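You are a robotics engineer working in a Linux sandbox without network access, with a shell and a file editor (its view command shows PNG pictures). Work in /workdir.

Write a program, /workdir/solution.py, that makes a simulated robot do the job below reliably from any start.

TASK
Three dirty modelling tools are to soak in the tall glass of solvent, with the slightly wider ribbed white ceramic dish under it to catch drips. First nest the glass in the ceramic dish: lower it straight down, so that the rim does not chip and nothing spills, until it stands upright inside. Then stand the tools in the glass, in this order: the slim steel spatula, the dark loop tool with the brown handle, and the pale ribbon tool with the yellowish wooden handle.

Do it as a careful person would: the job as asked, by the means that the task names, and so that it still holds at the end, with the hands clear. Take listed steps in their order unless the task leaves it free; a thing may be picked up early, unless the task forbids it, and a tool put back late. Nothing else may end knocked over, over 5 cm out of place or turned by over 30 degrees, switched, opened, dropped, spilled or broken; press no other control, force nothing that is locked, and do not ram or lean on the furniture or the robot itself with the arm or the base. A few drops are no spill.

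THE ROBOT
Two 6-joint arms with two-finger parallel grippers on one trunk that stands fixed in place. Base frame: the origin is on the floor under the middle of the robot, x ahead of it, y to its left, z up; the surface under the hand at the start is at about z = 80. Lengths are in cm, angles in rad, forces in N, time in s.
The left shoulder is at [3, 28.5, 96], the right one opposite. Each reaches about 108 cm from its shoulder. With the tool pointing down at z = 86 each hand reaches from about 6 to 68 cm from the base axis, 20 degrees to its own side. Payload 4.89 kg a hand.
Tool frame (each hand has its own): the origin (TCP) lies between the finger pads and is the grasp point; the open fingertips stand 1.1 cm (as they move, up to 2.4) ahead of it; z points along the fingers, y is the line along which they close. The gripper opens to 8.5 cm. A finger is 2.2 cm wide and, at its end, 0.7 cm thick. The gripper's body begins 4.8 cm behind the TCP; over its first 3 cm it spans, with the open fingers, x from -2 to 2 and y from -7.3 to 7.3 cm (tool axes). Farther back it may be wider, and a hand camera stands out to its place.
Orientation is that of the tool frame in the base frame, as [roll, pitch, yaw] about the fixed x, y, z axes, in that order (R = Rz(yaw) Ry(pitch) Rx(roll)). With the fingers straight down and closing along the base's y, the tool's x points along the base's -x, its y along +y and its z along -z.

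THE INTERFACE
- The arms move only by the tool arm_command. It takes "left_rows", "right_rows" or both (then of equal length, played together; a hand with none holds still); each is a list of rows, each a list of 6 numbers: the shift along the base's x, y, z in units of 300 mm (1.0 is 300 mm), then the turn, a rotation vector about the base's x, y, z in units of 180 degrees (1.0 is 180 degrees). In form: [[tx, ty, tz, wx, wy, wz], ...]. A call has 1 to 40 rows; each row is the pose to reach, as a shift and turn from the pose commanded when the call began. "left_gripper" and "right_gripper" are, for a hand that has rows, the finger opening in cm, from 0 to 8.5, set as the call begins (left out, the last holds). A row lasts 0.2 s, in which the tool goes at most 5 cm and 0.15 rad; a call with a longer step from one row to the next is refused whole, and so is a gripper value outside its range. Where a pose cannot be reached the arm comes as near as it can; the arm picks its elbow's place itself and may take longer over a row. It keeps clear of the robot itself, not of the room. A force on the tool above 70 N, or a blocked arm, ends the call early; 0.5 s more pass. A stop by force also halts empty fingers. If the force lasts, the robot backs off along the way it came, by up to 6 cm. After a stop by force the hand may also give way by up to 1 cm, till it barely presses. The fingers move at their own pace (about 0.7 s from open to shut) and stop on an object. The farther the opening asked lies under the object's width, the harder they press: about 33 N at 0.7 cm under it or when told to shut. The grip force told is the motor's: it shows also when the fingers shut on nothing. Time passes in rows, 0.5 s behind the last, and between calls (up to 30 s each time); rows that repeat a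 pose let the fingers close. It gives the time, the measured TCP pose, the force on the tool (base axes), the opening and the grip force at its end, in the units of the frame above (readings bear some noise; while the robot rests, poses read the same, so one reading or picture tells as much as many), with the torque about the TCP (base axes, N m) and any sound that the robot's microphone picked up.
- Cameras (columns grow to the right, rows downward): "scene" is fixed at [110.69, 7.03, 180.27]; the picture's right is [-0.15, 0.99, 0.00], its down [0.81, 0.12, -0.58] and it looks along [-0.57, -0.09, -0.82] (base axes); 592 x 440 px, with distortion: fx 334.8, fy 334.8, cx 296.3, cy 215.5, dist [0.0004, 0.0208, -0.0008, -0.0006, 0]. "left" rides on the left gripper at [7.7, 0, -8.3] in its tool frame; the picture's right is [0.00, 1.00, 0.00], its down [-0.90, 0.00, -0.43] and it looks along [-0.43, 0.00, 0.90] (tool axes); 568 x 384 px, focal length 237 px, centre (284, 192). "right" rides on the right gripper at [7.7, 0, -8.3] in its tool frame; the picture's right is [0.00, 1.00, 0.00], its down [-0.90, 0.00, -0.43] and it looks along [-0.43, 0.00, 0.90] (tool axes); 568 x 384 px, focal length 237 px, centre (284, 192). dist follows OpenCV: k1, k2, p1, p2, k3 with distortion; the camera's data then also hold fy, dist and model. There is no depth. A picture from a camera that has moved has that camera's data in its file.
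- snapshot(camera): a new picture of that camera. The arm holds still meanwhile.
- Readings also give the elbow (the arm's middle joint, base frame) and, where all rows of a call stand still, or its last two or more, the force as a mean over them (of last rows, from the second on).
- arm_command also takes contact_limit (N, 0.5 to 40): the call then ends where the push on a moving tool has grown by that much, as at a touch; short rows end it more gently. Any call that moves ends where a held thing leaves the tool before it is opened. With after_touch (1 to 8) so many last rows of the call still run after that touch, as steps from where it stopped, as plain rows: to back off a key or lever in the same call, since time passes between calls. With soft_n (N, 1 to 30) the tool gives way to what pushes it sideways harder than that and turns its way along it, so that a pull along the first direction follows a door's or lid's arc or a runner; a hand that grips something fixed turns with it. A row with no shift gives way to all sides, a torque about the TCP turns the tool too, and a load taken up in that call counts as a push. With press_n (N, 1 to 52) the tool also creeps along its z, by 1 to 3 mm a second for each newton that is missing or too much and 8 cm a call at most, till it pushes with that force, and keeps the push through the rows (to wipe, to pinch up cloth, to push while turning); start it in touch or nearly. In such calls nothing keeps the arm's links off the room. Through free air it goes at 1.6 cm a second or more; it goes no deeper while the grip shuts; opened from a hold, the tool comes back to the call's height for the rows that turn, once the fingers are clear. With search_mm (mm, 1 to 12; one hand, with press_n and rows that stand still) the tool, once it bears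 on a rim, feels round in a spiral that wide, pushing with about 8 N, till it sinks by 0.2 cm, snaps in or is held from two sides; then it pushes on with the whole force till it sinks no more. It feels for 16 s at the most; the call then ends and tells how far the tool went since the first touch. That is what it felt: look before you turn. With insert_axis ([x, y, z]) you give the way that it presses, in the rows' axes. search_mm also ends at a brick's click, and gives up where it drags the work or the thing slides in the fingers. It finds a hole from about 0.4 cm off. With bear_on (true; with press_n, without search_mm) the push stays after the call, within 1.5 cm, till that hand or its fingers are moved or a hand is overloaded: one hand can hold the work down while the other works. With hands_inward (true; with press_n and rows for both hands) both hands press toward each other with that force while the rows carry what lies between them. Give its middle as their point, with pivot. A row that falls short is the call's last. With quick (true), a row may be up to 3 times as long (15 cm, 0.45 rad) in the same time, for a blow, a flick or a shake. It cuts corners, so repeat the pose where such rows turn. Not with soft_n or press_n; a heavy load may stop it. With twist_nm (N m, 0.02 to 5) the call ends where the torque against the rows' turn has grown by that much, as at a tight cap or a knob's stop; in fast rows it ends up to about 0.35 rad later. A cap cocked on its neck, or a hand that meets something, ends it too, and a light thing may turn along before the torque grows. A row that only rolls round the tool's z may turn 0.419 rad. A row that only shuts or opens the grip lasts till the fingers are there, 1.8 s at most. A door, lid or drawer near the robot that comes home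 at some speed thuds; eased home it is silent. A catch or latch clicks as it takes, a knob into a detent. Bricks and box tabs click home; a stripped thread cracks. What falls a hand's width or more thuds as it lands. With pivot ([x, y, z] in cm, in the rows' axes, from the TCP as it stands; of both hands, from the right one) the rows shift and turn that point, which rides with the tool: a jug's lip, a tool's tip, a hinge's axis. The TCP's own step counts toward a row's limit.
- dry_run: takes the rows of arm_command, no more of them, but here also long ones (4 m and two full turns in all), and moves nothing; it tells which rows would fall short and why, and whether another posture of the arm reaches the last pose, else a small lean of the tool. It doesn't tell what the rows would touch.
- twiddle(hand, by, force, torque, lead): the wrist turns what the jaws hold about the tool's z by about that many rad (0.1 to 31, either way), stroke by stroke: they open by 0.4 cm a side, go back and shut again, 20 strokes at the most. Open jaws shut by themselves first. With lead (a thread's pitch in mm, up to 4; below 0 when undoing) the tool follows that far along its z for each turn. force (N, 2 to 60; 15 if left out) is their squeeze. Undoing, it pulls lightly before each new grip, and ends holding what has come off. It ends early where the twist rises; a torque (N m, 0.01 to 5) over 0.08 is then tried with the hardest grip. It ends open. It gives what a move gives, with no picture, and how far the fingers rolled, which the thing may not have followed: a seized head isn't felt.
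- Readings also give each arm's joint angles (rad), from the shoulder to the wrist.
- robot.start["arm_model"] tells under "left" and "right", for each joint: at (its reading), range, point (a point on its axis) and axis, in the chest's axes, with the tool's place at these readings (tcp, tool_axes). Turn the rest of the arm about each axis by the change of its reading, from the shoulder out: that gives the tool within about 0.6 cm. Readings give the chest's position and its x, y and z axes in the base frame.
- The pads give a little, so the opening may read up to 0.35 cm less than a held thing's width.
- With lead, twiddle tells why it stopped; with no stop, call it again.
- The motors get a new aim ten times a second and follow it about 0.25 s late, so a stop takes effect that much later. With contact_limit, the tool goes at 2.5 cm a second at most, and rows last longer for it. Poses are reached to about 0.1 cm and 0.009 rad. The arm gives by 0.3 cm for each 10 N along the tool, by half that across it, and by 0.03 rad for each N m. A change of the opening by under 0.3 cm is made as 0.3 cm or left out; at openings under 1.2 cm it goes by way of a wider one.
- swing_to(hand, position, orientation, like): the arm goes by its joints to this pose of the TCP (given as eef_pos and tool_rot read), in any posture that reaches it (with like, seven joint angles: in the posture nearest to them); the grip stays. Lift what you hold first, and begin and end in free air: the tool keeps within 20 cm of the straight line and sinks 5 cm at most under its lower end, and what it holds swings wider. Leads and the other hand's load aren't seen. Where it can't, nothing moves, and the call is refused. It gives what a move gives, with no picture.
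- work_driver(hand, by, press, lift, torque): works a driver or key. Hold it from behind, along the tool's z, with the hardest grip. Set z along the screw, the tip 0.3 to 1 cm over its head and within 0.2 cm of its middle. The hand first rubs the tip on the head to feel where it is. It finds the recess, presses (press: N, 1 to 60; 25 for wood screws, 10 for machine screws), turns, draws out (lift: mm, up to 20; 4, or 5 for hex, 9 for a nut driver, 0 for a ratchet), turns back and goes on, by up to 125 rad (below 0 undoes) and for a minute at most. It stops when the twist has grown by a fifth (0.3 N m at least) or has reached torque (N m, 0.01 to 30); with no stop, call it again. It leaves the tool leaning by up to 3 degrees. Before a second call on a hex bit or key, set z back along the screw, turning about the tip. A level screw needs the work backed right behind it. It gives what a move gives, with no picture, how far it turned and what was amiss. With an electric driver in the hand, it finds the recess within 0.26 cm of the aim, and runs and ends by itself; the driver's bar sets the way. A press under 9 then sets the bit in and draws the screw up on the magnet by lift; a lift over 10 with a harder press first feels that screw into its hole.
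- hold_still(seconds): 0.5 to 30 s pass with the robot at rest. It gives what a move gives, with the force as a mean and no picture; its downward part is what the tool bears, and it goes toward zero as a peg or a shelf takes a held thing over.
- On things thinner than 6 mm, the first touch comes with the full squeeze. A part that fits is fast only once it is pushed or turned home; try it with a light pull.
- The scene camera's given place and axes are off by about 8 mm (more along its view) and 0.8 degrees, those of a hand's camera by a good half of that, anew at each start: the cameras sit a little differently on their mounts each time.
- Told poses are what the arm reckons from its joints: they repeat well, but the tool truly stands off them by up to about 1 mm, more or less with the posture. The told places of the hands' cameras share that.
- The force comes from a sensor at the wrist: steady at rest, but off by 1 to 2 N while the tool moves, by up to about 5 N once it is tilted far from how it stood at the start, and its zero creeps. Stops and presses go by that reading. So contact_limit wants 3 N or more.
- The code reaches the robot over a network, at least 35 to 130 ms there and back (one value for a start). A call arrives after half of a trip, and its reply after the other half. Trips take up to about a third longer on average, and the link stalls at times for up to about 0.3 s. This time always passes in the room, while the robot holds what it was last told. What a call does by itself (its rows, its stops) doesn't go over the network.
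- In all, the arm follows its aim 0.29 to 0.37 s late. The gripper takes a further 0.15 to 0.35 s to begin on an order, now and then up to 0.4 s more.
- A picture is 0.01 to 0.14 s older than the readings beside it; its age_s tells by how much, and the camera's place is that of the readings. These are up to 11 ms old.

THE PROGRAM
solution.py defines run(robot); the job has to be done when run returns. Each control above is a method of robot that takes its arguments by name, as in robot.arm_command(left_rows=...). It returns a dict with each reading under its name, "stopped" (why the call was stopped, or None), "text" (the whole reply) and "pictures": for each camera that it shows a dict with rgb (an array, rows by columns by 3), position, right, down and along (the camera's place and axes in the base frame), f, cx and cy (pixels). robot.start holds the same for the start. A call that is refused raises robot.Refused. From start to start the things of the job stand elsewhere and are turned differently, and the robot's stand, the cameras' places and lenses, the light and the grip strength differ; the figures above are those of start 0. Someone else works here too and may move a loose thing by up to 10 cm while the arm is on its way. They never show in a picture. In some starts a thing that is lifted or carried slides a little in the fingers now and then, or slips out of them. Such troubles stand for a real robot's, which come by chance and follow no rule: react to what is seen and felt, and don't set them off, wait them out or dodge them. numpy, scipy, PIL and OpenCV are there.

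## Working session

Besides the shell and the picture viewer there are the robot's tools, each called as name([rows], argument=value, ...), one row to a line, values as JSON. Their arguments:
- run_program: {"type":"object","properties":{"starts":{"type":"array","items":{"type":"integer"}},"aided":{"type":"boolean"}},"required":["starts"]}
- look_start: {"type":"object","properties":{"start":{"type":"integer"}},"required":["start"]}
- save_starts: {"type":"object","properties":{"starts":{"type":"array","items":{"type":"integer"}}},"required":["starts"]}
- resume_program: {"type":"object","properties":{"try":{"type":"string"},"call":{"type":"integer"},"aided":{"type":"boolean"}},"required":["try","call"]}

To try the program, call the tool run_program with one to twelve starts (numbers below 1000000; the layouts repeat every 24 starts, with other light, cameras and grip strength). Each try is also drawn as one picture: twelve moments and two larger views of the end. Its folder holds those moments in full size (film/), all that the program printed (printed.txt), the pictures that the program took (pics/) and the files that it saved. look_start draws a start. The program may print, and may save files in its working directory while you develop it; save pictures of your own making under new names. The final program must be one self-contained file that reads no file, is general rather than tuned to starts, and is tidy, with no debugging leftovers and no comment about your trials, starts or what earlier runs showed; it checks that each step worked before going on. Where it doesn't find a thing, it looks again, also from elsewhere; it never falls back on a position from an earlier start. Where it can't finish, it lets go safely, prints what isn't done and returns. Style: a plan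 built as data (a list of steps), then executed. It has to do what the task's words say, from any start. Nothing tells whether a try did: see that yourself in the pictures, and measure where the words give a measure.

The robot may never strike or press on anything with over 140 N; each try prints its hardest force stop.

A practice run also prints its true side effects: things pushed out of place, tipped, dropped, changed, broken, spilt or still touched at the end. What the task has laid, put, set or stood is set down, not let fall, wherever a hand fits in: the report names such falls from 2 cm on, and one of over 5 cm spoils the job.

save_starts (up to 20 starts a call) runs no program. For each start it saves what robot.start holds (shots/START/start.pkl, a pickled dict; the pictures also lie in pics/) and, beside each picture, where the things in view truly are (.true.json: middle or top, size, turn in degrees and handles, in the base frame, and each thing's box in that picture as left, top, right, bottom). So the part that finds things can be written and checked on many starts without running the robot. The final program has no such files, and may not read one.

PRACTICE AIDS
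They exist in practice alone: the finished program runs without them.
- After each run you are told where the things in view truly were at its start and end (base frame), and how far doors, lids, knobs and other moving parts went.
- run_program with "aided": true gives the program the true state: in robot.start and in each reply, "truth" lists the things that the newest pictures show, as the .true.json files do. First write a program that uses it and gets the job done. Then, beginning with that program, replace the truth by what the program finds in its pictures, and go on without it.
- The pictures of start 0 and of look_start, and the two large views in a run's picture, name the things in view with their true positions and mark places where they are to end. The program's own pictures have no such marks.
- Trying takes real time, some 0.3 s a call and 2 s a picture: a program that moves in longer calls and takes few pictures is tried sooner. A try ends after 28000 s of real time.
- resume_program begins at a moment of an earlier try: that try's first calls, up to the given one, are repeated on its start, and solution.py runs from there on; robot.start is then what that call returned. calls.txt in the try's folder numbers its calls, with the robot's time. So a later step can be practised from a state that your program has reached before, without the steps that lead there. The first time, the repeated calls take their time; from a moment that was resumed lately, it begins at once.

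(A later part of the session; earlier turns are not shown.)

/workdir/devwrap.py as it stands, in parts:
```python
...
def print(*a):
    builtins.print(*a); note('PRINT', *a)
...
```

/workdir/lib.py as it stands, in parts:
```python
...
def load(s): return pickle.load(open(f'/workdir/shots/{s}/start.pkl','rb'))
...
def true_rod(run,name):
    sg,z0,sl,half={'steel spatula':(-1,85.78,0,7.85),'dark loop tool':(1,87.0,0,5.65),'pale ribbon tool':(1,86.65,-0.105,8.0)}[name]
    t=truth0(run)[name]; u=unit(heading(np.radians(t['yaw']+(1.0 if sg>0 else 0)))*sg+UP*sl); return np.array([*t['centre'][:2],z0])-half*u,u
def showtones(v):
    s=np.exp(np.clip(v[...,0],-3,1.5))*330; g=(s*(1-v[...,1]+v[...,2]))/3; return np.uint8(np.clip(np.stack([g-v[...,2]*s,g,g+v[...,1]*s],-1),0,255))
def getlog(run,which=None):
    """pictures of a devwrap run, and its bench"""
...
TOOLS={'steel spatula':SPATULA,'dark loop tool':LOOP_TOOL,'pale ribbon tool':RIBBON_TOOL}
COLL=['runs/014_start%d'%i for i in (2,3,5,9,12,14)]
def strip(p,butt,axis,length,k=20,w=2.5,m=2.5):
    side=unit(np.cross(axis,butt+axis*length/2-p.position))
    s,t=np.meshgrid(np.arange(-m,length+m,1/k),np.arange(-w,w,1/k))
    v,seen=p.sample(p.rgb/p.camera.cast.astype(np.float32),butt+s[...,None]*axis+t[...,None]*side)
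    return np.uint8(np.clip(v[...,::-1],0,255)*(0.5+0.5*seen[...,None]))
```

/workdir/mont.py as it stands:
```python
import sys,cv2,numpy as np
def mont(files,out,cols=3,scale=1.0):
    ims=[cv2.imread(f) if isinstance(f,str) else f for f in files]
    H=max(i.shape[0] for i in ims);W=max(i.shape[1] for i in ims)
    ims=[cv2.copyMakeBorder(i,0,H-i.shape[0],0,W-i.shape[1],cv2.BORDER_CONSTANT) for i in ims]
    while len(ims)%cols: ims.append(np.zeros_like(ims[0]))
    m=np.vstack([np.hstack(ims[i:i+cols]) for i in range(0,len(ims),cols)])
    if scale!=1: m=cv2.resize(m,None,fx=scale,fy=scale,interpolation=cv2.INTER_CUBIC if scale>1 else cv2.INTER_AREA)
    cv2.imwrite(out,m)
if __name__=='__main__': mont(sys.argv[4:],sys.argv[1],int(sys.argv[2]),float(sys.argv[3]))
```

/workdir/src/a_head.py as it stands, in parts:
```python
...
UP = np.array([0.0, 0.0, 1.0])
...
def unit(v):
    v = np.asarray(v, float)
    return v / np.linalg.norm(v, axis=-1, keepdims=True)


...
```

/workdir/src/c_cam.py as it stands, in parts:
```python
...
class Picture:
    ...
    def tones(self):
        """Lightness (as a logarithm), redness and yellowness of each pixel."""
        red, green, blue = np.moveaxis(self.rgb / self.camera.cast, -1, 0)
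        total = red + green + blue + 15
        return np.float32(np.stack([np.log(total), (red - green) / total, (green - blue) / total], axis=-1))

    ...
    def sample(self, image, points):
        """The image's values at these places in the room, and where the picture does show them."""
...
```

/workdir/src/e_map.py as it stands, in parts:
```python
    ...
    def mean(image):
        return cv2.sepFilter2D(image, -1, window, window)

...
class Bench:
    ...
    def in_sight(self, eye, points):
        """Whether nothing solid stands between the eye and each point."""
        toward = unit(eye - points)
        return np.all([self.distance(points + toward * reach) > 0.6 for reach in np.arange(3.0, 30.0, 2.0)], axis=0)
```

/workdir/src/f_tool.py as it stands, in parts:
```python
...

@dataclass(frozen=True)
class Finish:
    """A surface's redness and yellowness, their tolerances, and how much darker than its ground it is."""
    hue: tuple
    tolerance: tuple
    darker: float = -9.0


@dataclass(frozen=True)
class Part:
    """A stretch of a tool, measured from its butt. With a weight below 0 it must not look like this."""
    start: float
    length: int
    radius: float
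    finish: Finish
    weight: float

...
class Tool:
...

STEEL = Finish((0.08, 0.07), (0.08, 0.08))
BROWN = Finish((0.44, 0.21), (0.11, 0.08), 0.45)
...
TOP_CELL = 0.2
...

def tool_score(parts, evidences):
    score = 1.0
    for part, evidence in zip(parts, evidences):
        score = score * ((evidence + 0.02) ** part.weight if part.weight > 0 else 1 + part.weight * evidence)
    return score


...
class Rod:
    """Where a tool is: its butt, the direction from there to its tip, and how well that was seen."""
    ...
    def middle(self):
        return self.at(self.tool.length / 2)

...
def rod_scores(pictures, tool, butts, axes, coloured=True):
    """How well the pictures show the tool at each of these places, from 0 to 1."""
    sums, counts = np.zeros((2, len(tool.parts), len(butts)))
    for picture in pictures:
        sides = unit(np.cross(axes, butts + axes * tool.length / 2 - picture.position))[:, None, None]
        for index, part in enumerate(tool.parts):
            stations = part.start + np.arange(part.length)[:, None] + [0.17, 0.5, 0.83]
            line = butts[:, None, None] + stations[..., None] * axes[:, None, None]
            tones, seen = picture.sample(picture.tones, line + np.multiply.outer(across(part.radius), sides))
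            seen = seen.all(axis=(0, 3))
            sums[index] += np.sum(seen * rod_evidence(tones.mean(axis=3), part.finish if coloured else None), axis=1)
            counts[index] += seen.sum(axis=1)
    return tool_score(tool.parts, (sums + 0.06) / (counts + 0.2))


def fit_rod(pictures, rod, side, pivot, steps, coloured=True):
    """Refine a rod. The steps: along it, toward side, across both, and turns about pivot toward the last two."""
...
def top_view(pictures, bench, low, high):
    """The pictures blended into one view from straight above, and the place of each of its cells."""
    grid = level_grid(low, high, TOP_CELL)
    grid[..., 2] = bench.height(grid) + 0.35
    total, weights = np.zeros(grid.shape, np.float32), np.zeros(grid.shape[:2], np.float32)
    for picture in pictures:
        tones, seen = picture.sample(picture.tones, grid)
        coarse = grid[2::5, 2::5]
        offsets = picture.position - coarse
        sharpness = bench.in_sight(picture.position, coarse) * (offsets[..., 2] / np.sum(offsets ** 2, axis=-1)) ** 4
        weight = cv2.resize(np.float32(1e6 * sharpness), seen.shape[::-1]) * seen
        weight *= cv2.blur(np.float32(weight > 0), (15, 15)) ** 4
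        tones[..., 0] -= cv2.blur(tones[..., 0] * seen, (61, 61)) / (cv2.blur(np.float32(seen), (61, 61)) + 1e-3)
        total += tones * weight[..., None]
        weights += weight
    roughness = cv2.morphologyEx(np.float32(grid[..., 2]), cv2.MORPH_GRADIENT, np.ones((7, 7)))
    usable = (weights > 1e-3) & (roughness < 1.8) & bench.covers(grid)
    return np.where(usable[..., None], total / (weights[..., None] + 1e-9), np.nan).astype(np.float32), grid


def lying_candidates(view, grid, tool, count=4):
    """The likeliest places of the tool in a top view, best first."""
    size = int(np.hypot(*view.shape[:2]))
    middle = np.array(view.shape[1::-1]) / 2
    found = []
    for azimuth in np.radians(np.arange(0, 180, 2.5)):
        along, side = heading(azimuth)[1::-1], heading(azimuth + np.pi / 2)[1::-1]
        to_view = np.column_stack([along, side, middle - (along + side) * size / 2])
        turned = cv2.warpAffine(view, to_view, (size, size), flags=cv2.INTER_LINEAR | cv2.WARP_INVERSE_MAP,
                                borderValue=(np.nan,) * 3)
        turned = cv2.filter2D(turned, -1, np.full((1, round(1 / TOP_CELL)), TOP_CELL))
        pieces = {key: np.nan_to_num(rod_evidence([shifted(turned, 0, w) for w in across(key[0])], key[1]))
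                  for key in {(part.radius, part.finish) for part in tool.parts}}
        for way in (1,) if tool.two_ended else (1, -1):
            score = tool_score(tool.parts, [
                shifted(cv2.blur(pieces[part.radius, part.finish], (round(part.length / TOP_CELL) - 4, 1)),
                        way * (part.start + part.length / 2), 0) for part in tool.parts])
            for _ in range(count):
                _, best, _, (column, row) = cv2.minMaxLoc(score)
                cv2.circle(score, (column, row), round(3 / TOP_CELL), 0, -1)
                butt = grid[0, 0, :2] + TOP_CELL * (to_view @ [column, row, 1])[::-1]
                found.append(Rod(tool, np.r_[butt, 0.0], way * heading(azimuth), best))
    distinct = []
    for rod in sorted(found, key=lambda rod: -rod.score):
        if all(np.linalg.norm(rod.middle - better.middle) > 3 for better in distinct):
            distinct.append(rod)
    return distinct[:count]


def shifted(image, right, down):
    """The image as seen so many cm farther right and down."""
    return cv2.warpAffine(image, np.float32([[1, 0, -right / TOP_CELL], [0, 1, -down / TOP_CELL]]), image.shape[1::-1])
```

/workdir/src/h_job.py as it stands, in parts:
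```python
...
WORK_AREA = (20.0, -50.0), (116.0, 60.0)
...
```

View /workdir/v/b.png

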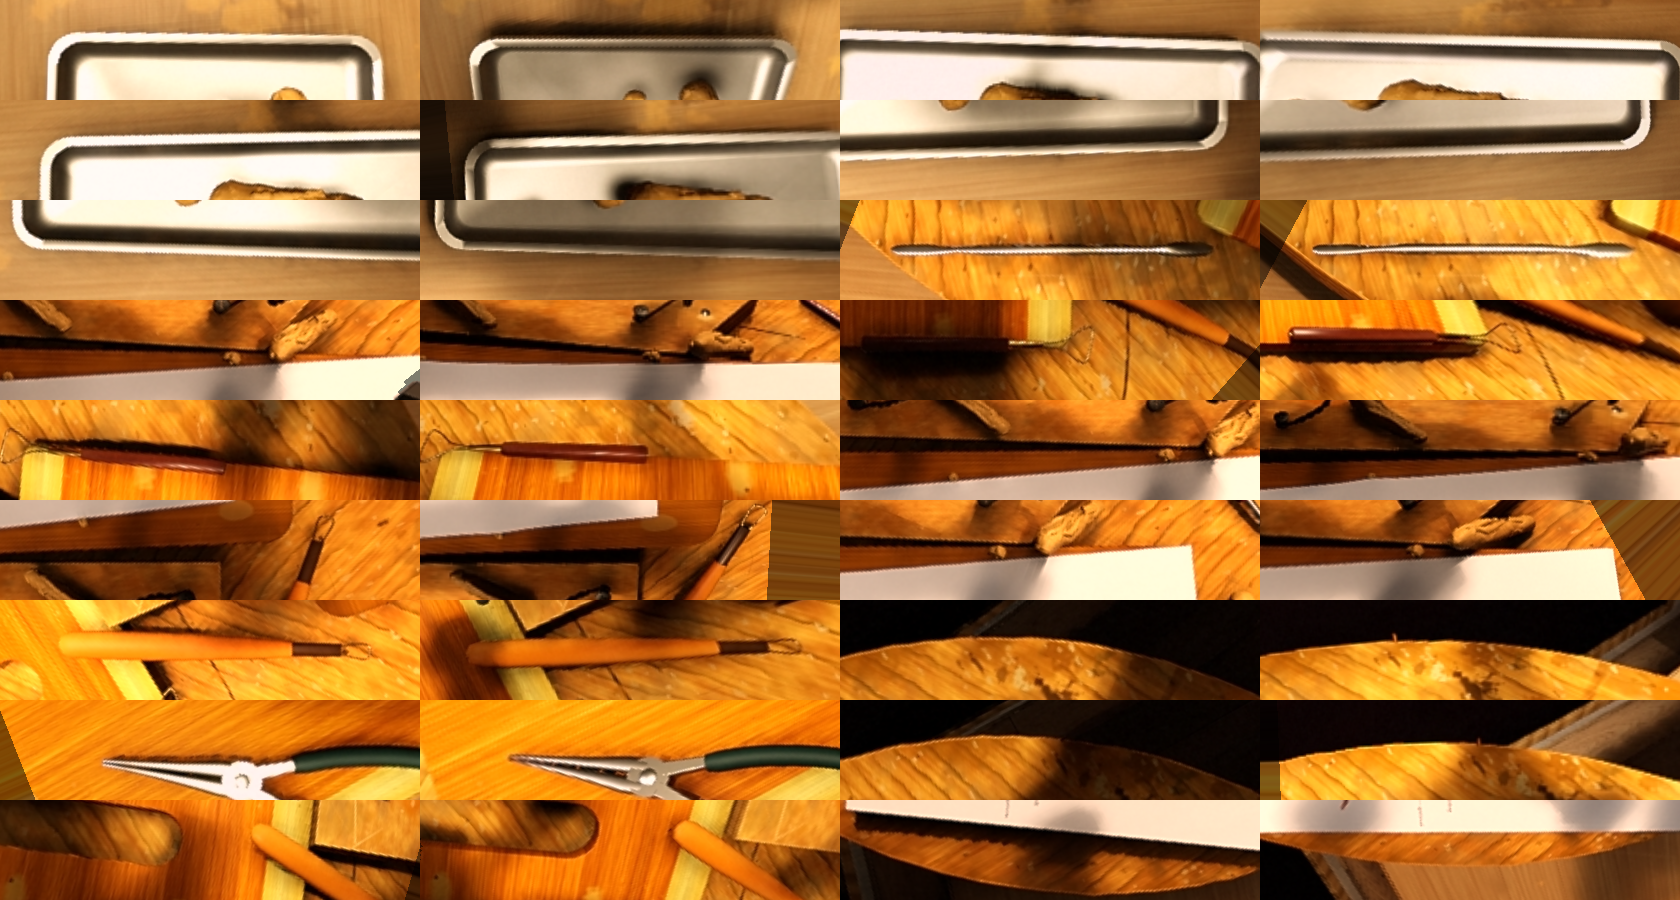

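```bash
cd /workdir && cat > t10.py <<'EOF'
from lib import *
D=pickle.load(open('D.pkl','rb'))
# cache close-ups in a light form
C={}
for run in COLL:
    P,b=getlog(run); C[run]=P
im=np.full((500,1500,3),255,np.uint8)
def plot(t,col):
    for v in t:
        cv2.circle(im,(int(v[1]*700),int(450-v[2]*900)),1,col,-1)
        cv2.circle(im,(int(500+(v[0]-3)*140),int(450-v[2]*900)),1,col,-1)
        cv2.circle(im,(int(1000+(v[0]-3)*140),int(490-v[1]*700)),1,col,-1)
pos=[];neg=[]
for run,name,true,sc,butt,axis,score,ix in D:
    if name!='dark loop tool': continue
    for i in ix:
        p=C[run][i]
        if true: butt,axis=true_rod(run,name); st=np.arange(1,6,0.25)
        else: st=np.arange(0,7,0.5)
        side=unit(np.cross(axis,butt-p.position))
        v,seen=p.sample(cv2.GaussianBlur(p.tones,(0,0),0.7),butt+st[:,None,None]*axis+np.array([-0.15,0,0.15])[:,None]*side)
        if not true and np.linalg.norm((butt+5*axis-true_rod(run,name)[0])[:2])<6: continue
        (pos if true else neg).append(v[seen])
        if true: print(run,i,np.median(v[seen],0),v[seen].std(0))
plot(np.vstack(neg),(255,0,0)); plot(np.vstack(pos),(0,0,255))
cv2.imwrite('v/a.png',im)
ims=[]
for run,name,true,sc,butt,axis,score,ix in D:
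    if name=='dark loop tool' and true:
        butt,axis=true_rod(run,name); ims+=[strip(C[run][i],butt,axis,11,30,1.6,1.5) for i in ix]
mont(ims,'v/b.png',4)
mont(['v/a.png','v/b.png'],'v/a.png',1)
EOF
python t10.py
```

```text
runs/014_start2 42 [3.7  0.39 0.06] [0.46 0.06 0.03]
runs/014_start2 43 [4.89 0.48 0.11] [0.34 0.09 0.02]
runs/014_start3 42 [3.66 0.37 0.06] [0.22 0.04 0.01]
runs/014_start3 43 [5.1  0.45 0.1 ] [0.48 0.12 0.03]
runs/014_start5 48 [3.99 0.4  0.08] [0.47 0.05 0.03]
runs/014_start5 49 [5.09 0.47 0.12] [0.24 0.08 0.03]
runs/014_start9 44 [4.06 0.41 0.09] [0.24 0.04 0.02]
runs/014_start9 45 [5.42 0.43 0.15] [0.22 0.08 0.04]
runs/014_start12 42 [3.59 0.37 0.05] [0.43 0.07 0.03]
runs/014_start12 43 [4.89 0.48 0.11] [0.51 0.07 0.04]
runs/014_start14 48 [4.19 0.42 0.11] [0.43 0.05 0.03]
runs/014_start14 49 [5.05 0.46 0.13] [0.26 0.09 0.03]
```

View /workdir/v/a.png

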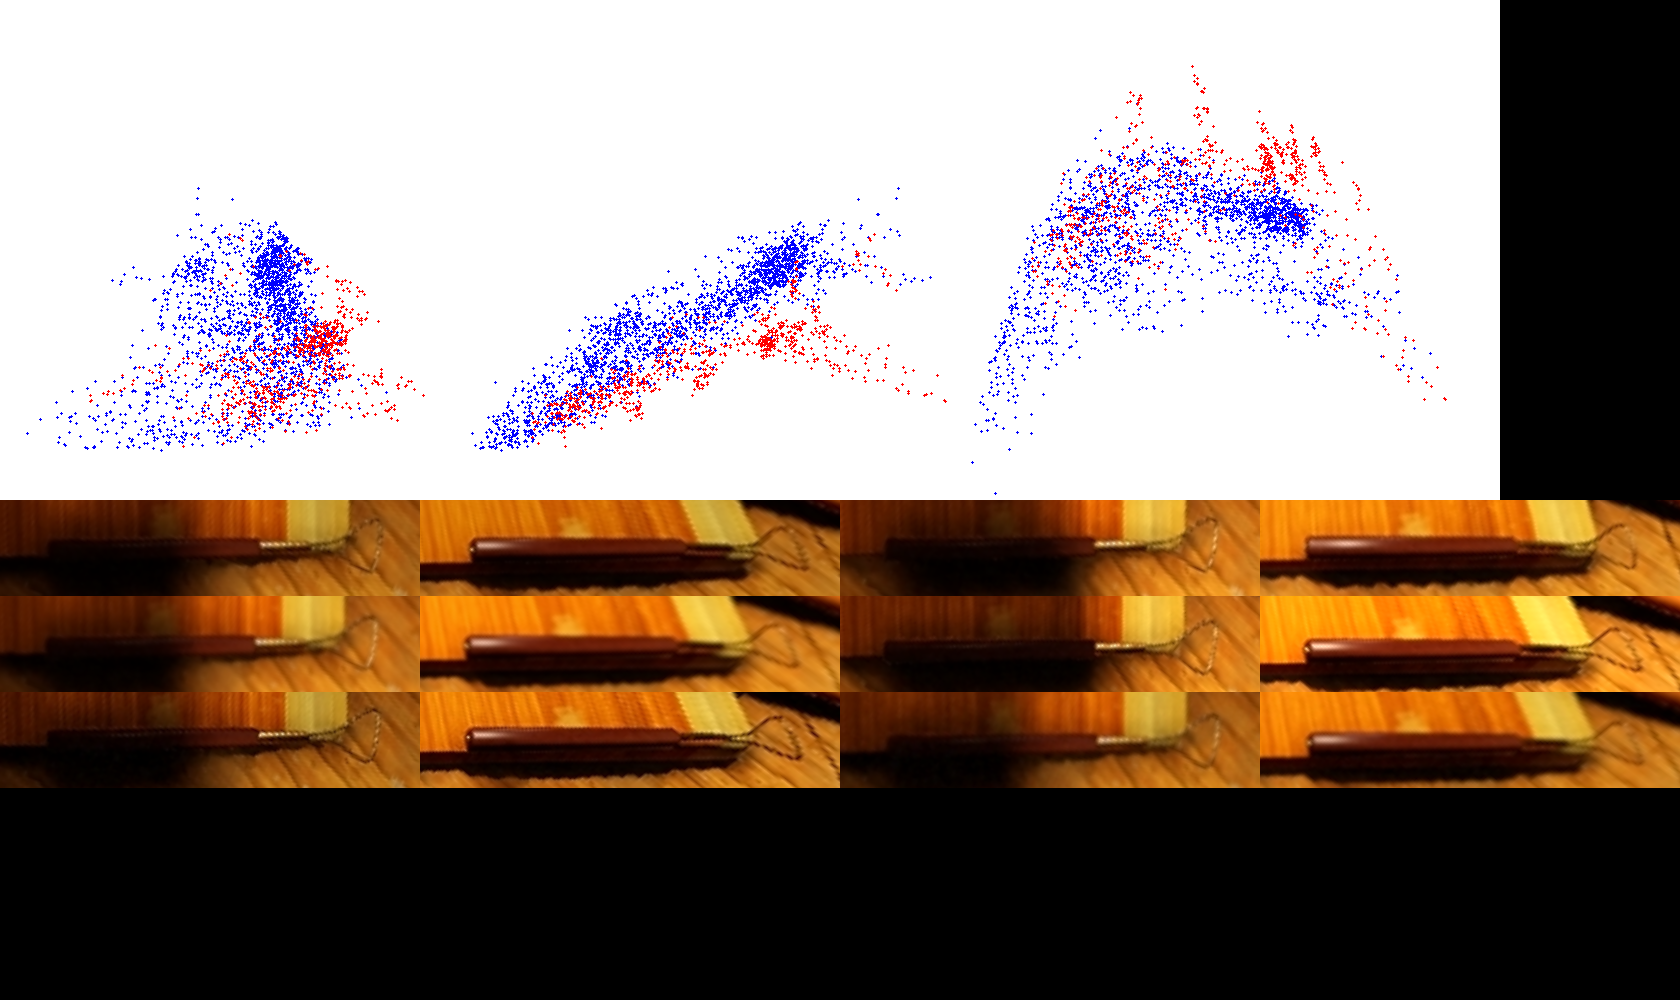

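```bash
cd /workdir && cat > t11.py <<'EOF'
from lib import *
rows={}
ST={'steel':('steel spatula',np.arange(1,15,.5)),'brown':('dark loop tool',np.arange(1.5,6.5,.25)),'lferr':('dark loop tool',np.arange(7.4,8.4,.25)),'pale':('pale ribbon tool',np.arange(1,11,.5)),'ferr':('pale ribbon tool',np.arange(12.8,14.2,.25))}
OV={}
for run in COLL:
    P,b=getlog(run)
    ov=top_view([p for p in P if p.tag=='survey'],b,*WORK_AREA); OV[run]=ov
    for k,(name,st) in ST.items():
        a,u=true_rod(run,name); pts=a+st[:,None]*u
        for p in P:
            d=np.linalg.norm(p.position-pts.mean(0))
            if d>48 or unit(p.position-pts.mean(0))[2]<0.6 or not b.in_sight(p.position,pts).all(): continue
            v,seen=p.sample(p.tones,pts)
            if seen.all(): rows.setdefault((k,'near' if d<30 else 'far'),[]).append(np.median(v,0))
        ij=(pts[:,:2]-ov[1][0,0,:2])/TOP_CELL
        rows.setdefault((k,'top'),[]).append(np.median([ndimage.map_coordinates(ov[0][...,c],ij.T,order=1) for c in range(3)],1))
pickle.dump(OV,open('OV.pkl','wb'))
for k,v in rows.items():
    v=np.array(v); print(k,len(v))
    if k[1]=='top': print('   ',v.mean(0),v.std(0)); continue
    for lo,hi in ((3,4.2),(4.2,4.7),(4.7,5.2),(5.2,5.7),(5.7,6.1),(6.1,7)):
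        m=(v[:,0]>lo)&(v[:,0]<=hi)
        if m.sum()>1: print('   ',m.sum(),v[m].mean(0),v[m].std(0)[1:],end='')
    print()
mont([showtones(np.nan_to_num(OV[r][0])) for r in COLL[:3]],'v/a.png',3)
EOF
python t11.py
```

```text
('steel', 'near') 12
    2 [5.42 0.09 0.09] [0.01 0.01]    4 [5.86 0.07 0.07] [0.01 0.01]    5 [6.28 0.05 0.05] [0.01 0.01]
('steel', 'top') 6
    [-0.04  0.12  0.11] [0.14 0.03 0.02]
('brown', 'near') 49
    11 [3.79 0.41 0.07] [0.04 0.01]    6 [4.53 0.37 0.09] [0.05 0.01]    19 [5.01 0.44 0.12] [0.04 0.01]    11 [5.36 0.38 0.11] [0.04 0.02]
('brown', 'top') 6
    [-0.83  0.47  0.19] [0.06 0.02 0.01]
('lferr', 'near') 58
    7 [3.86 0.52 0.06] [0.05 0.02]    11 [4.51 0.44 0.17] [0.05 0.02]    12 [4.91 0.37 0.21] [0.06 0.04]    10 [5.51 0.2  0.21] [0.04 0.02]    11 [5.94 0.15 0.19] [0.05 0.05]    7 [6.33 0.09 0.13] [0.03 0.04]
('lferr', 'far') 4
    2 [5.63 0.25 0.24] [0.03 0.01]
('lferr', 'top') 6
    [-0.4   0.32  0.25] [0.13 0.04 0.03]
('pale', 'near') 32
    6 [5.65 0.34 0.27] [0.01 0.  ]    23 [5.85 0.33 0.27] [0.02 0.01]    3 [6.17 0.26 0.24] [0. 0.]
('pale', 'far') 2
    2 [5.56 0.37 0.26] [0. 0.]
('pale', 'top') 6
    [0.1  0.33 0.27] [0.01 0.01 0.  ]
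('ferr', 'near') 47
    4 [4.04 0.41 0.12] [0.06 0.04]    22 [4.51 0.4  0.18] [0.06 0.03]    16 [4.84 0.36 0.2 ] [0.05 0.03]    4 [5.5  0.26 0.18] [0.05 0.05]
('ferr', 'far') 8
    4 [4.47 0.43 0.18] [0.02 0.02]    2 [4.88 0.33 0.18] [0.02 0.01]
('ferr', 'top') 6
    [-0.51  0.36  0.22] [0.14 0.03 0.02]
('brown', 'far') 5
    4 [4.88 0.47 0.16] [0.03 0.03]
('steel', 'far') 1
```

View /workdir/v/a.png

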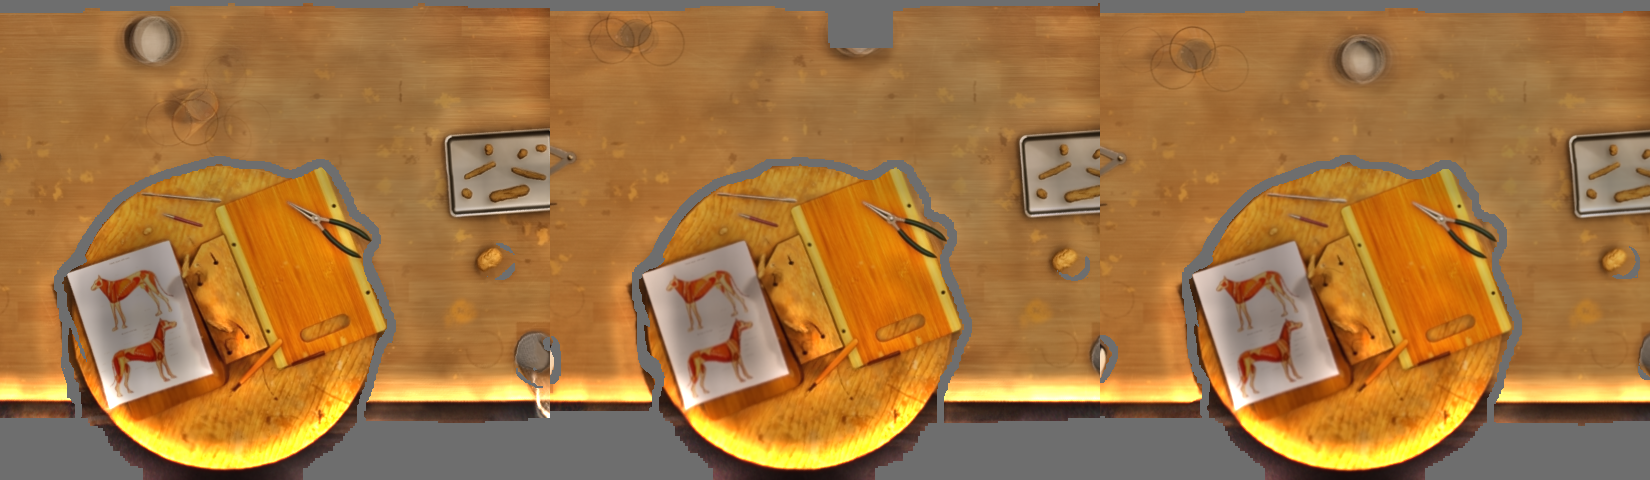

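```bash
cd /workdir && python - <<'EOF'
f='src/f_tool.py'; s=open(f).read()
a=s.index('@dataclass(frozen=True)\nclass Finish'); b=s.index('@dataclass(frozen=True)\nclass Part')
s=s[:a]+'''@dataclass(frozen=True)
class Finish:
    """A surface's tone and its tolerances. Yellowness fades with the light; a rare finish is not seen near by."""
    tone: tuple
    tolerance: tuple
    fading: float = 0.0
    rare: bool = False

    def match(self, tones, leeway):
        off = tones - np.float32(self.tone)
        off[..., 2] -= self.fading * off[..., 0]
        off /= np.float32(self.tolerance) * leeway
        return 1 / (1 + 0.25 * np.einsum("...k,...k", off, off) ** 2)


'''+s[b:]
a=s.index('STEEL = Finish'); b=s.index('def tool_score')
s=s[:a]+'''ANY = Finish((5.5, 0.2, 0.2), (9, 9, 9))
STEEL = Finish((5.8, 0.07, 0.07), (9, 0.07, 0.07), rare=True)
BROWN = Finish((5.05, 0.45, 0.115), (0.65, 0.11, 0.042), 0.05, rare=True)
PALE_WOOD = Finish((5.85, 0.31, 0.26), (1.0, 0.06, 0.045))
FERRULE = Finish((4.6, 0.35, 0.17), (0.85, 0.18, 0.1))

SPATULA = Tool("steel spatula", 16.0, (
    Part(0.0, 5, 0.25, STEEL, 0.3), Part(5.0, 6, 0.25, STEEL, 0.4), Part(11.0, 5, 0.25, STEEL, 0.3),
    Part(-1.2, 1, 0.25, STEEL, -0.6), Part(16.2, 1, 0.25, STEEL, -0.6)),
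    grips=(4.3, 5.0), lean=56, widths=(0.2, 0.9), tip_radius=0.45, two_ended=True)
LOOP_TOOL = Tool("dark loop tool", 11.1, (
    Part(0.05, 3, 0.42, BROWN, 0.35), Part(3.05, 4, 0.42, BROWN, 0.4), Part(7.4, 1, 0.17, ANY, 0.25),
    Part(-1.2, 1, 0.42, BROWN, -0.7), Part(9.0, 1, 0.42, BROWN, -0.7)),
    grips=(1.1, 1.6), lean=66, widths=(0.35, 1.2), tip_radius=0.9)
RIBBON_TOOL = Tool("pale ribbon tool", 15.9, (
    Part(0.2, 7, 0.63, PALE_WOOD, 0.35), Part(7.3, 5, 0.46, PALE_WOOD, 0.3), Part(12.4, 2, 0.3, FERRULE, 0.35),
    Part(-1.1, 1, 0.6, PALE_WOOD, -0.2), Part(11.1, 1, 0.3, FERRULE, -0.6), Part(15.2, 1, 0.3, FERRULE, -0.5)),
    grips=(2.0, 3.0, 4.0), lean=54, widths=(0.45, 1.8), tip_radius=0.4)

TONE_STEPS = np.float32([0.15, 0.03, 0.03])       # differences in tone that just catch the eye
USUAL_LIGHT, DEEP_SHADE = 5.8, 4.6
TOP_CELL = 0.2


def across(radius):
    """Where to sample across a rod: the ground near by, its flank, three places on it, and so on out."""
    half = np.array([0.5 * radius, radius + 0.25, radius + 1.1])
    return np.r_[-half[::-1], 0.0, half]


def rod_evidence(tones, finish, leeway=1.0):
    """How much seven tones taken across a rod (first axis) look like one, from 0 to 1."""
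    left, on, right = tones[1], (tones[2] + tones[3] + tones[4]) / 3, tones[5]
    offset, span = (on - left) / TONE_STEPS, (right - left) / TONE_STEPS
    share = np.clip(np.einsum("...k,...k", offset, span) / (np.einsum("...k,...k", span, span) + 1e-3), 0, 1)
    offset -= share[..., None] * span
    contrast = np.sqrt(np.einsum("...k,...k", offset, offset))
    evidence = contrast / (contrast + 1.5) * finish.match(on, leeway)
    if finish.rare:
        evidence *= 1 - np.abs(finish.match(tones[0], 1.0) - finish.match(tones[6], 1.0))
    return evidence


'''+s[b:]
s=s.replace('''            seen = seen.all(axis=(0, 3))
            sums[index] += np.sum(seen * rod_evidence(tones.mean(axis=3), part.finish if coloured else None), axis=1)
''','''            tones = tones.mean(axis=3)
            seen = seen[1:-1].all(axis=(0, 3)) & (tones[..., 0].max(axis=0) > DEEP_SHADE)
            sums[index] += np.sum(seen * rod_evidence(tones, part.finish if coloured else ANY), axis=1)
''')
s=s.replace('''        tones[..., 0] -= cv2.blur(tones[..., 0] * seen, (61, 61)) / (cv2.blur(np.float32(seen), (61, 61)) + 1e-3)
''','''        light = cv2.blur(tones[..., 0] * seen, (61, 61)) / (cv2.blur(np.float32(seen), (61, 61)) + 1e-3)
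        tones[..., 0] += USUAL_LIGHT - light
''')
s=s.replace('rod_evidence([shifted(turned, 0, w) for w in across(key[0])], key[1]))','rod_evidence([shifted(turned, 0, w) for w in across(key[0])], key[1], leeway))')
s=s.replace('def lying_candidates(view, grid, tool, count=4):','def lying_candidates(view, grid, tool, count, leeway=1.0):')
open(f,'w').write(s)
s=open('lib.py').read().replace('np.exp(np.clip(v[...,0],-3,1.5))*330','np.exp(np.clip(v[...,0],2,7))'); open('lib.py','w').write(s)
EOF
cat > t12.py <<'EOF'
from lib import *
import sys,time
OV=pickle.load(open('OV.pkl','rb'))
for run in COLL:
    v,g=OV[run]; v=v+np.float32([5.8,0,0])
    for name,tool in TOOLS.items():
        a,u=true_rod(run,name); t=time.time()
        R=lying_candidates(v,g,tool,5,1.5)
        print(run[-7:],name[:5],' '.join('%s(%d,%d) %.2f'%('*' if np.linalg.norm((r.middle-a-u*tool.length/2)[:2])<1.5 and (tool.two_ended or u@r.axis>0.9) else '',*r.middle[:2],r.score) for r in R),'%.0fs'%(time.time()-t))
EOF
cat > t13.py <<'EOF'
from lib import *
D=pickle.load(open('D.pkl','rb'))
for run in COLL:
    P,b=getlog(run); out={}
    for _,name,true,sc,butt,axis,score,ix in [d for d in D if d[0]==run]:
        tool=TOOLS[name]; pics=[P[i] for i in ix]; g=Rod(tool,butt,axis,sc)
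        if true: g=Rod(tool,*true_rod(run,name))
        rod=fit_rod(pics,g,np.cross(UP,g.axis),tool.length/2,(0.25,0.15,0.2,0.025,0.035))
        a,u=true_rod(run,name)
        out.setdefault(name,[]).append('%s(%d,%d) %.2f'%('*' if true else '',*rod.middle[:2],rod.score)+(str(rod.butt-a)+str(rod.tip-a-u*tool.length) if true else ''))
    for name in TOOLS: print(run[-7:],name[:5],' '.join(out[name]))
EOF
(python t12.py > o12.txt &  python t13.py > o13.txt; wait); cat o12.txt o13.txt
```

```text
_start2 steel *(59,-13) 0.65 (66,14) 0.53 (63,13) 0.37 (59,-9) 0.35 (55,39) 0.29 9s
_start2 dark  (113,-1) 0.72 (113,2) 0.72 (113,-10) 0.70 (112,-14) 0.68 (105,16) 0.64 17s
_start2 pale  *(93,0) 0.50 (106,14) 0.45 (108,11) 0.42 (64,12) 0.42 (107,-22) 0.42 26s
_start3 steel *(59,-8) 0.65 (66,20) 0.49 (59,-4) 0.35 (62,17) 0.32 (59,-11) 0.29 9s
_start3 dark  (113,-5) 0.69 (113,3) 0.69 (112,-10) 0.69 (113,7) 0.68 (77,-19) 0.63 17s
_start3 pale  *(93,6) 0.50 (103,21) 0.44 (107,17) 0.41 (104,-21) 0.41 (64,17) 0.40 25s
_start5 steel *(59,-8) 0.70 (66,19) 0.46 (59,-5) 0.34 (62,17) 0.32 (62,51) 0.30 8s
_start5 dark  (113,7) 0.74 (112,-10) 0.73 (113,-7) 0.69 (113,2) 0.68 (112,10) 0.66 14s
_start5 pale  *(93,5) 0.47 (109,14) 0.45 (105,20) 0.43 (96,-25) 0.43 (102,23) 0.42 20s
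_start9 steel *(59,-13) 0.58 (66,14) 0.52 (59,-9) 0.33 (62,11) 0.30 (55,39) 0.29 9s
_start9 dark  (113,2) 0.72 (112,-15) 0.69 (113,-8) 0.67 (107,-24) 0.66 (112,6) 0.65 13s
_start9 pale  *(93,0) 0.48 (106,14) 0.43 (96,-31) 0.43 (103,-27) 0.43 (103,16) 0.42 20s
start12 steel *(59,-13) 0.62 (66,14) 0.56 (62,12) 0.35 (59,-9) 0.32 (55,39) 0.30 7s
start12 dark  (113,-1) 0.73 (113,2) 0.70 (113,-11) 0.70 *(92,9) 0.67 (112,-14) 0.66 14s
start12 pale  *(93,0) 0.54 (105,14) 0.43 (98,-29) 0.42 (67,15) 0.42 (84,-7) 0.41 21s
start14 steel *(59,-8) 0.61 (66,19) 0.47 (59,-4) 0.34 (62,17) 0.32 (61,51) 0.27 7s
start14 dark  (113,7) 0.73 (113,-5) 0.72 (113,3) 0.71 (112,-9) 0.68 (77,-19) 0.63 14s
start14 pale  *(93,5) 0.47 (95,-26) 0.45 (98,-24) 0.43 (103,22) 0.43 (109,14) 0.42 21s
_start2 steel (54,40) 0.28 (62,50) 0.21 *(59,-13) 0.70[-0.22  0.06  0.33][-0.07  0.03 -0.23] (62,47) 0.42 (46,47) 0.31 (46,52) 0.23
_start2 dark  *(92,9) 0.51[-0.29 -0.55 -0.69][ 0.5  -0.18 -0.11] (91,12) 0.61 (82,-9) 0.34 (79,-11) 0.32 (90,-7) 0.15 (100,-42) 0.29
_start2 pale  *(93,1) 0.55[0.13 0.04 0.45][-0.19 -0.08 -0.65] (63,10) 0.46 (105,14) 0.34 (106,12) 0.32 (88,8) 0.32 (66,14) 0.24
_start3 steel (54,45) 0.27 (46,52) 0.33 (62,52) 0.29 *(59,-8) 0.73[-0.17 -0.17 -0.19][-0.12 -0.18  0.09] (56,45) 0.51 (65,19) 0.36
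_start3 dark  *(92,14) 0.48[-0.17 -0.13 -0.83][0.16 0.06 0.13] (90,-1) 0.17 (83,-4) 0.23 (80,-5) 0.31 (85,-3) 0.23 (91,17) 0.61
_start3 pale  *(93,6) 0.58[0.41 0.2  1.37][-0.19  0.   -0.47] (63,16) 0.36 (105,20) 0.37 (94,-26) 0.31 (103,21) 0.29 (88,13) 0.40
_start5 steel (46,52) 0.36 *(59,-8) 0.73[-0.06  0.13 -0.03][ 0.09  0.12 -0.17] (54,45) 0.44 (62,52) 0.33 (66,20) 0.34 (57,44) 0.43
_start5 dark  (87,-2) 0.22 (83,-4) 0.23 (80,-5) 0.35 *(92,14) 0.51[-0.19 -0.12 -0.62][ 0.35  0.12 -0.13] (91,17) 0.64 (87,-27) 0.15
_start5 pale  *(93,5) 0.55[ 0.39 -0.01  0.06][ 0.21 -0.12 -0.42] (105,20) 0.41 (63,16) 0.36 (94,-26) 0.32 (89,-28) 0.28 (108,15) 0.37
_start9 steel (55,40) 0.27 (61,51) 0.25 (62,47) 0.25 (46,51) 0.32 (46,47) 0.29 *(59,-13) 0.72[ 0.02 -0.16  0.03][ 0.02 -0.16  0.03]
_start9 dark  (80,-10) 0.31 *(92,9) 0.50[-0.01 -0.26 -0.91][ 0.45 -0.03 -0.09] (91,12) 0.68 (84,-9) 0.23 (90,-6) 0.19 (77,-11) 0.40
_start9 pale  *(93,1) 0.56[0.46 0.05 0.5 ][ 0.13  0.02 -0.94] (105,15) 0.37 (63,11) 0.44 (107,12) 0.32 (88,8) 0.34 (93,-31) 0.29
start12 steel (62,48) 0.40 (55,39) 0.33 (61,52) 0.18 (62,46) 0.41 *(59,-13) 0.67[-0.15  0.14  0.04][-0.05  0.13 -0.09] (46,50) 0.29
start12 dark  *(92,9) 0.50[-0.38 -0.47 -0.59][ 0.31 -0.16 -0.21] (82,-9) 0.33 (91,12) 0.53 (90,-6) 0.17 (85,-8) 0.21 (91,-1) 0.32
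start12 pale  *(93,1) 0.54[0.13 0.44 0.09][-0.36 -0.13  0.5 ] (67,15) 0.39 (64,12) 0.40 (87,8) 0.37 (105,14) 0.39 (107,12) 0.39
start14 steel (55,44) 0.38 (46,51) 0.31 (62,52) 0.32 *(59,-8) 0.74[-0.11 -0.15  0.3 ][-0.06 -0.15  0.1 ] (52,44) 0.32 (65,19) 0.35
start14 dark  (76,-7) 0.31 (80,-5) 0.31 (88,-27) 0.15 *(92,14) 0.49[-0.09 -0.11 -0.45][ 0.42  0.11 -0.2 ] (91,18) 0.64 (90,-2) 0.19
start14 pale  *(93,5) 0.58[ 0.33 -0.02  0.31][ 0.16 -0.07 -0.45] (63,15) 0.40 (105,19) 0.39 (91,-27) 0.32 (68,20) 0.38 (109,14) 0.37
```

```bash
cd /workdir && python - <<'EOF'
def sub(f,a,b):
    s=open(f).read(); assert s.count(a)==1,(f,a,s.count(a)); open(f,'w').write(s.replace(a,b))
f='src/f_tool.py'
sub(f,'''    contrast = np.sqrt(np.einsum("...k,...k", offset, offset))
    evidence = contrast / (contrast + 1.5) * finish.match(on, leeway)
''','''    contrast = np.einsum("...k,...k", offset, offset) ** 0.75
    evidence = contrast / (contrast + 2.0) * finish.match(on, leeway)
''')
sub(f,'''        light = cv2.blur(tones[..., 0] * seen, (61, 61)) / (cv2.blur(np.float32(seen), (61, 61)) + 1e-3)
        tones[..., 0] += USUAL_LIGHT - light
''','''        lit = np.float32(seen & (tones[..., 0] > DEEP_SHADE))
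        tones[..., 0] -= cv2.blur((tones[..., 0] - USUAL_LIGHT) * lit, (61, 61)) / (cv2.blur(lit, (61, 61)) + 0.2)
''')
sub(f,'Part(7.4, 1, 0.17, ANY, 0.25),\n    Part(-1.2, 1, 0.42, BROWN, -0.7), Part(9.0, 1, 0.42, BROWN, -0.7)),','Part(7.4, 1, 0.17, DULL_METAL, 0.25),\n    Part(-1.2, 1, 0.42, BROWN, -0.7), Part(9.0, 1, 0.42, BROWN, -0.7), Part(11.3, 2, 0.2, ANY, -0.4)),')
sub(f,'FERRULE = Finish(','DULL_METAL = Finish((5.5, 0.22, 0.18), (1.1, 0.2, 0.1))\nFERRULE = Finish(')
EOF
cat > t12.py <<'EOF'
from lib import *
import sys,time
for run in COLL[int(sys.argv[1])::2]:
    P,b=getlog(run); v,g=top_view([p for p in P if p.tag=='survey'],b,*WORK_AREA)
    for name,tool in TOOLS.items():
        a,u=true_rod(run,name); t=time.time()
        R=lying_candidates(v,g,tool,5,1.4)
        print('S',run[-7:],name[:5],' '.join('%s(%d,%d) %.2f'%('*' if np.linalg.norm((r.middle-a-u*tool.length/2)[:2])<1.5 and (tool.two_ended or u@r.axis>0.9) else '',*r.middle[:2],r.score) for r in R),'%.0fs'%(time.time()-t))
    D=pickle.load(open('D.pkl','rb')); out={}
    for _,name,true,sc,butt,axis,score,ix in [d for d in D if d[0]==run]:
        tool=TOOLS[name]; pics=[P[i] for i in ix]; g=Rod(tool,butt,axis,sc)
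        if true: g=Rod(tool,*true_rod(run,name))
        rod=fit_rod(pics,g,np.cross(UP,g.axis),tool.length/2,(0.25,0.15,0.2,0.025,0.035))
        a,u=true_rod(run,name)
        out.setdefault(name,[]).append('%s(%d,%d) %.2f'%('*' if true else '',*rod.middle[:2],rod.score)+(str(rod.butt-a)+str(rod.tip-a-u*tool.length) if true else ''))
    for name in TOOLS: print('C',run[-7:],name[:5],' '.join(out[name]))
EOF
(python t12.py 0 > o12.txt &  python t12.py 1 > o13.txt; wait); cat o12.txt o13.txt | sort -k1,1r -k3,3
```

```text
S _start2 dark  (76,-22) 0.62 *(92,10) 0.59 (83,-9) 0.54 (63,-14) 0.49 (89,-17) 0.48 24s
S _start3 dark  (78,-19) 0.66 *(92,14) 0.50 (63,-9) 0.47 (88,-13) 0.47 (91,-15) 0.45 24s
S _start5 dark  (76,-17) 0.65 (88,-13) 0.47 (63,-9) 0.46 (91,-15) 0.45 (113,7) 0.44 20s
S _start9 dark  (76,-22) 0.63 *(92,9) 0.53 (63,-14) 0.50 (87,-7) 0.50 (90,-6) 0.47 21s
S start12 dark  *(92,9) 0.72 (76,-22) 0.62 (63,-14) 0.59 (91,12) 0.59 (83,-9) 0.55 19s
S start14 dark  (77,-7) 0.65 (63,-9) 0.64 (76,-17) 0.61 (78,-19) 0.57 (85,-4) 0.55 19s
S _start2 pale  *(93,0) 0.52 (64,12) 0.46 (84,-10) 0.45 (76,-12) 0.42 (107,12) 0.42 28s
S _start3 pale  *(93,6) 0.52 (64,17) 0.42 (107,17) 0.42 (86,-2) 0.41 (67,20) 0.40 28s
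S _start5 pale  *(93,5) 0.50 (64,16) 0.41 (85,-2) 0.40 (101,-23) 0.40 (107,17) 0.40 24s
S _start9 pale  *(93,0) 0.51 (64,12) 0.45 (67,15) 0.43 (97,-30) 0.42 (83,-10) 0.41 26s
S start12 pale  *(93,0) 0.57 (67,15) 0.46 (64,11) 0.45 (84,-9) 0.43 (107,12) 0.43 24s
S start14 pale  *(93,5) 0.50 (64,16) 0.44 (98,-24) 0.44 (82,-5) 0.42 (95,-26) 0.41 24s
S _start2 steel *(59,-13) 0.70 (66,14) 0.56 (63,13) 0.37 (59,-10) 0.34 (55,39) 0.32 10s
S _start3 steel *(59,-8) 0.69 (66,19) 0.52 (62,17) 0.34 (59,-5) 0.34 (62,51) 0.29 11s
S _start5 steel *(59,-8) 0.76 (66,19) 0.49 (59,-5) 0.34 (62,17) 0.33 (62,51) 0.33 10s
S _start9 steel *(59,-12) 0.61 (66,14) 0.54 (55,39) 0.33 (62,11) 0.32 (59,-9) 0.31 9s
S start12 steel *(59,-13) 0.65 (66,14) 0.59 (62,12) 0.36 (59,-9) 0.33 (55,39) 0.33 9s
S start14 steel *(59,-7) 0.66 (66,19) 0.47 (59,-4) 0.32 (62,17) 0.32 (59,-10) 0.29 8s
C _start2 dark  *(92,9) 0.46[-0.19 -0.42 -0.47][ 0.29 -0.21 -0.38] (91,12) 0.55 (82,-9) 0.26 (79,-11) 0.28 (90,-6) 0.13 (100,-41) 0.25
C _start3 dark  *(92,14) 0.47[-0.15 -0.01 -0.81][-0.14  0.03  0.06] (91,-1) 0.13 (83,-4) 0.18 (80,-5) 0.27 (86,-2) 0.17 (91,17) 0.59
C _start5 dark  (87,-2) 0.18 (83,-4) 0.20 (80,-6) 0.28 *(92,14) 0.49[-0.06  0.17 -0.52][-0.26  0.1  -0.08] (91,17) 0.57 (87,-27) 0.12
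C _start9 dark  (80,-10) 0.27 *(92,10) 0.48[ 0.09  0.17 -0.39][-0.08  0.11 -0.01] (91,12) 0.63 (84,-9) 0.18 (90,-6) 0.16 (76,-12) 0.33
C start12 dark  *(92,9) 0.47[-0.27 -0.42 -0.54][ 0.17 -0.22 -0.06] (82,-9) 0.25 (91,12) 0.51 (89,-6) 0.14 (85,-9) 0.17 (91,-1) 0.25
C start14 dark  (76,-7) 0.29 (80,-5) 0.30 (88,-27) 0.10 *(92,14) 0.49[ 0.07  0.05 -0.62][-0.16 -0.02 -0.13] (91,17) 0.52 (89,-1) 0.14
C _start2 pale  *(93,0) 0.59[ 0.48 -0.28  0.36][ 0.05 -0.7   0.08] (63,10) 0.48 (105,14) 0.35 (106,12) 0.34 (88,8) 0.31 (66,14) 0.24
C _start3 pale  *(93,5) 0.63[ 0.68 -0.11  0.27][ 0.09 -0.64 -0.28] (63,16) 0.37 (105,20) 0.36 (94,-25) 0.31 (103,21) 0.30 (88,13) 0.40
C _start5 pale  *(93,5) 0.60[ 0.27 -0.03  0.24][ 0.15 -0.05 -0.38] (105,20) 0.41 (63,16) 0.38 (93,-26) 0.33 (89,-28) 0.28 (108,15) 0.38
C _start9 pale  *(93,1) 0.60[0.46 0.05 0.48][ 0.12  0.03 -1.02] (105,15) 0.37 (63,10) 0.47 (107,12) 0.32 (88,8) 0.33 (93,-31) 0.29
C start12 pale  *(93,0) 0.59[ 0.41 -0.32 -0.55][ 0.14 -0.67 -0.06] (67,15) 0.40 (64,12) 0.41 (88,8) 0.30 (105,14) 0.41 (107,12) 0.39
C start14 pale  *(93,5) 0.64[ 0.3  -0.08  0.39][ 0.15 -0.08 -0.44] (63,15) 0.42 (105,19) 0.38 (91,-27) 0.35 (68,20) 0.39 (109,14) 0.37
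C _start2 steel (54,40) 0.30 (62,50) 0.23 *(59,-13) 0.77[-0.22  0.06  0.33][-0.07  0.03 -0.23] (62,47) 0.46 (46,47) 0.33 (46,52) 0.25
C _start3 steel (54,45) 0.29 (46,52) 0.36 (62,52) 0.31 *(59,-8) 0.80[-0.17 -0.17  0.08][-0.12 -0.18  0.02] (56,45) 0.56 (65,19) 0.39
C _start5 steel (46,52) 0.40 *(59,-8) 0.80[-0.06  0.13 -0.03][ 0.09  0.12 -0.17] (54,45) 0.48 (62,53) 0.33 (66,20) 0.36 (57,44) 0.48
C _start9 steel (54,40) 0.29 (61,51) 0.28 (62,47) 0.27 (46,51) 0.35 (46,47) 0.32 *(59,-13) 0.79[ 0.02 -0.16  0.06][ 0.02 -0.16 -0.01]
C start12 steel (62,48) 0.45 (55,39) 0.37 (61,52) 0.20 (62,45) 0.47 *(59,-13) 0.74[-0.15  0.14  0.04][-0.05  0.13 -0.09] (46,50) 0.32
C start14 steel (55,44) 0.41 (46,51) 0.34 (62,52) 0.35 *(59,-8) 0.81[-0.11 -0.15  0.3 ][-0.06 -0.15  0.1 ] (52,44) 0.35 (65,19) 0.36
```

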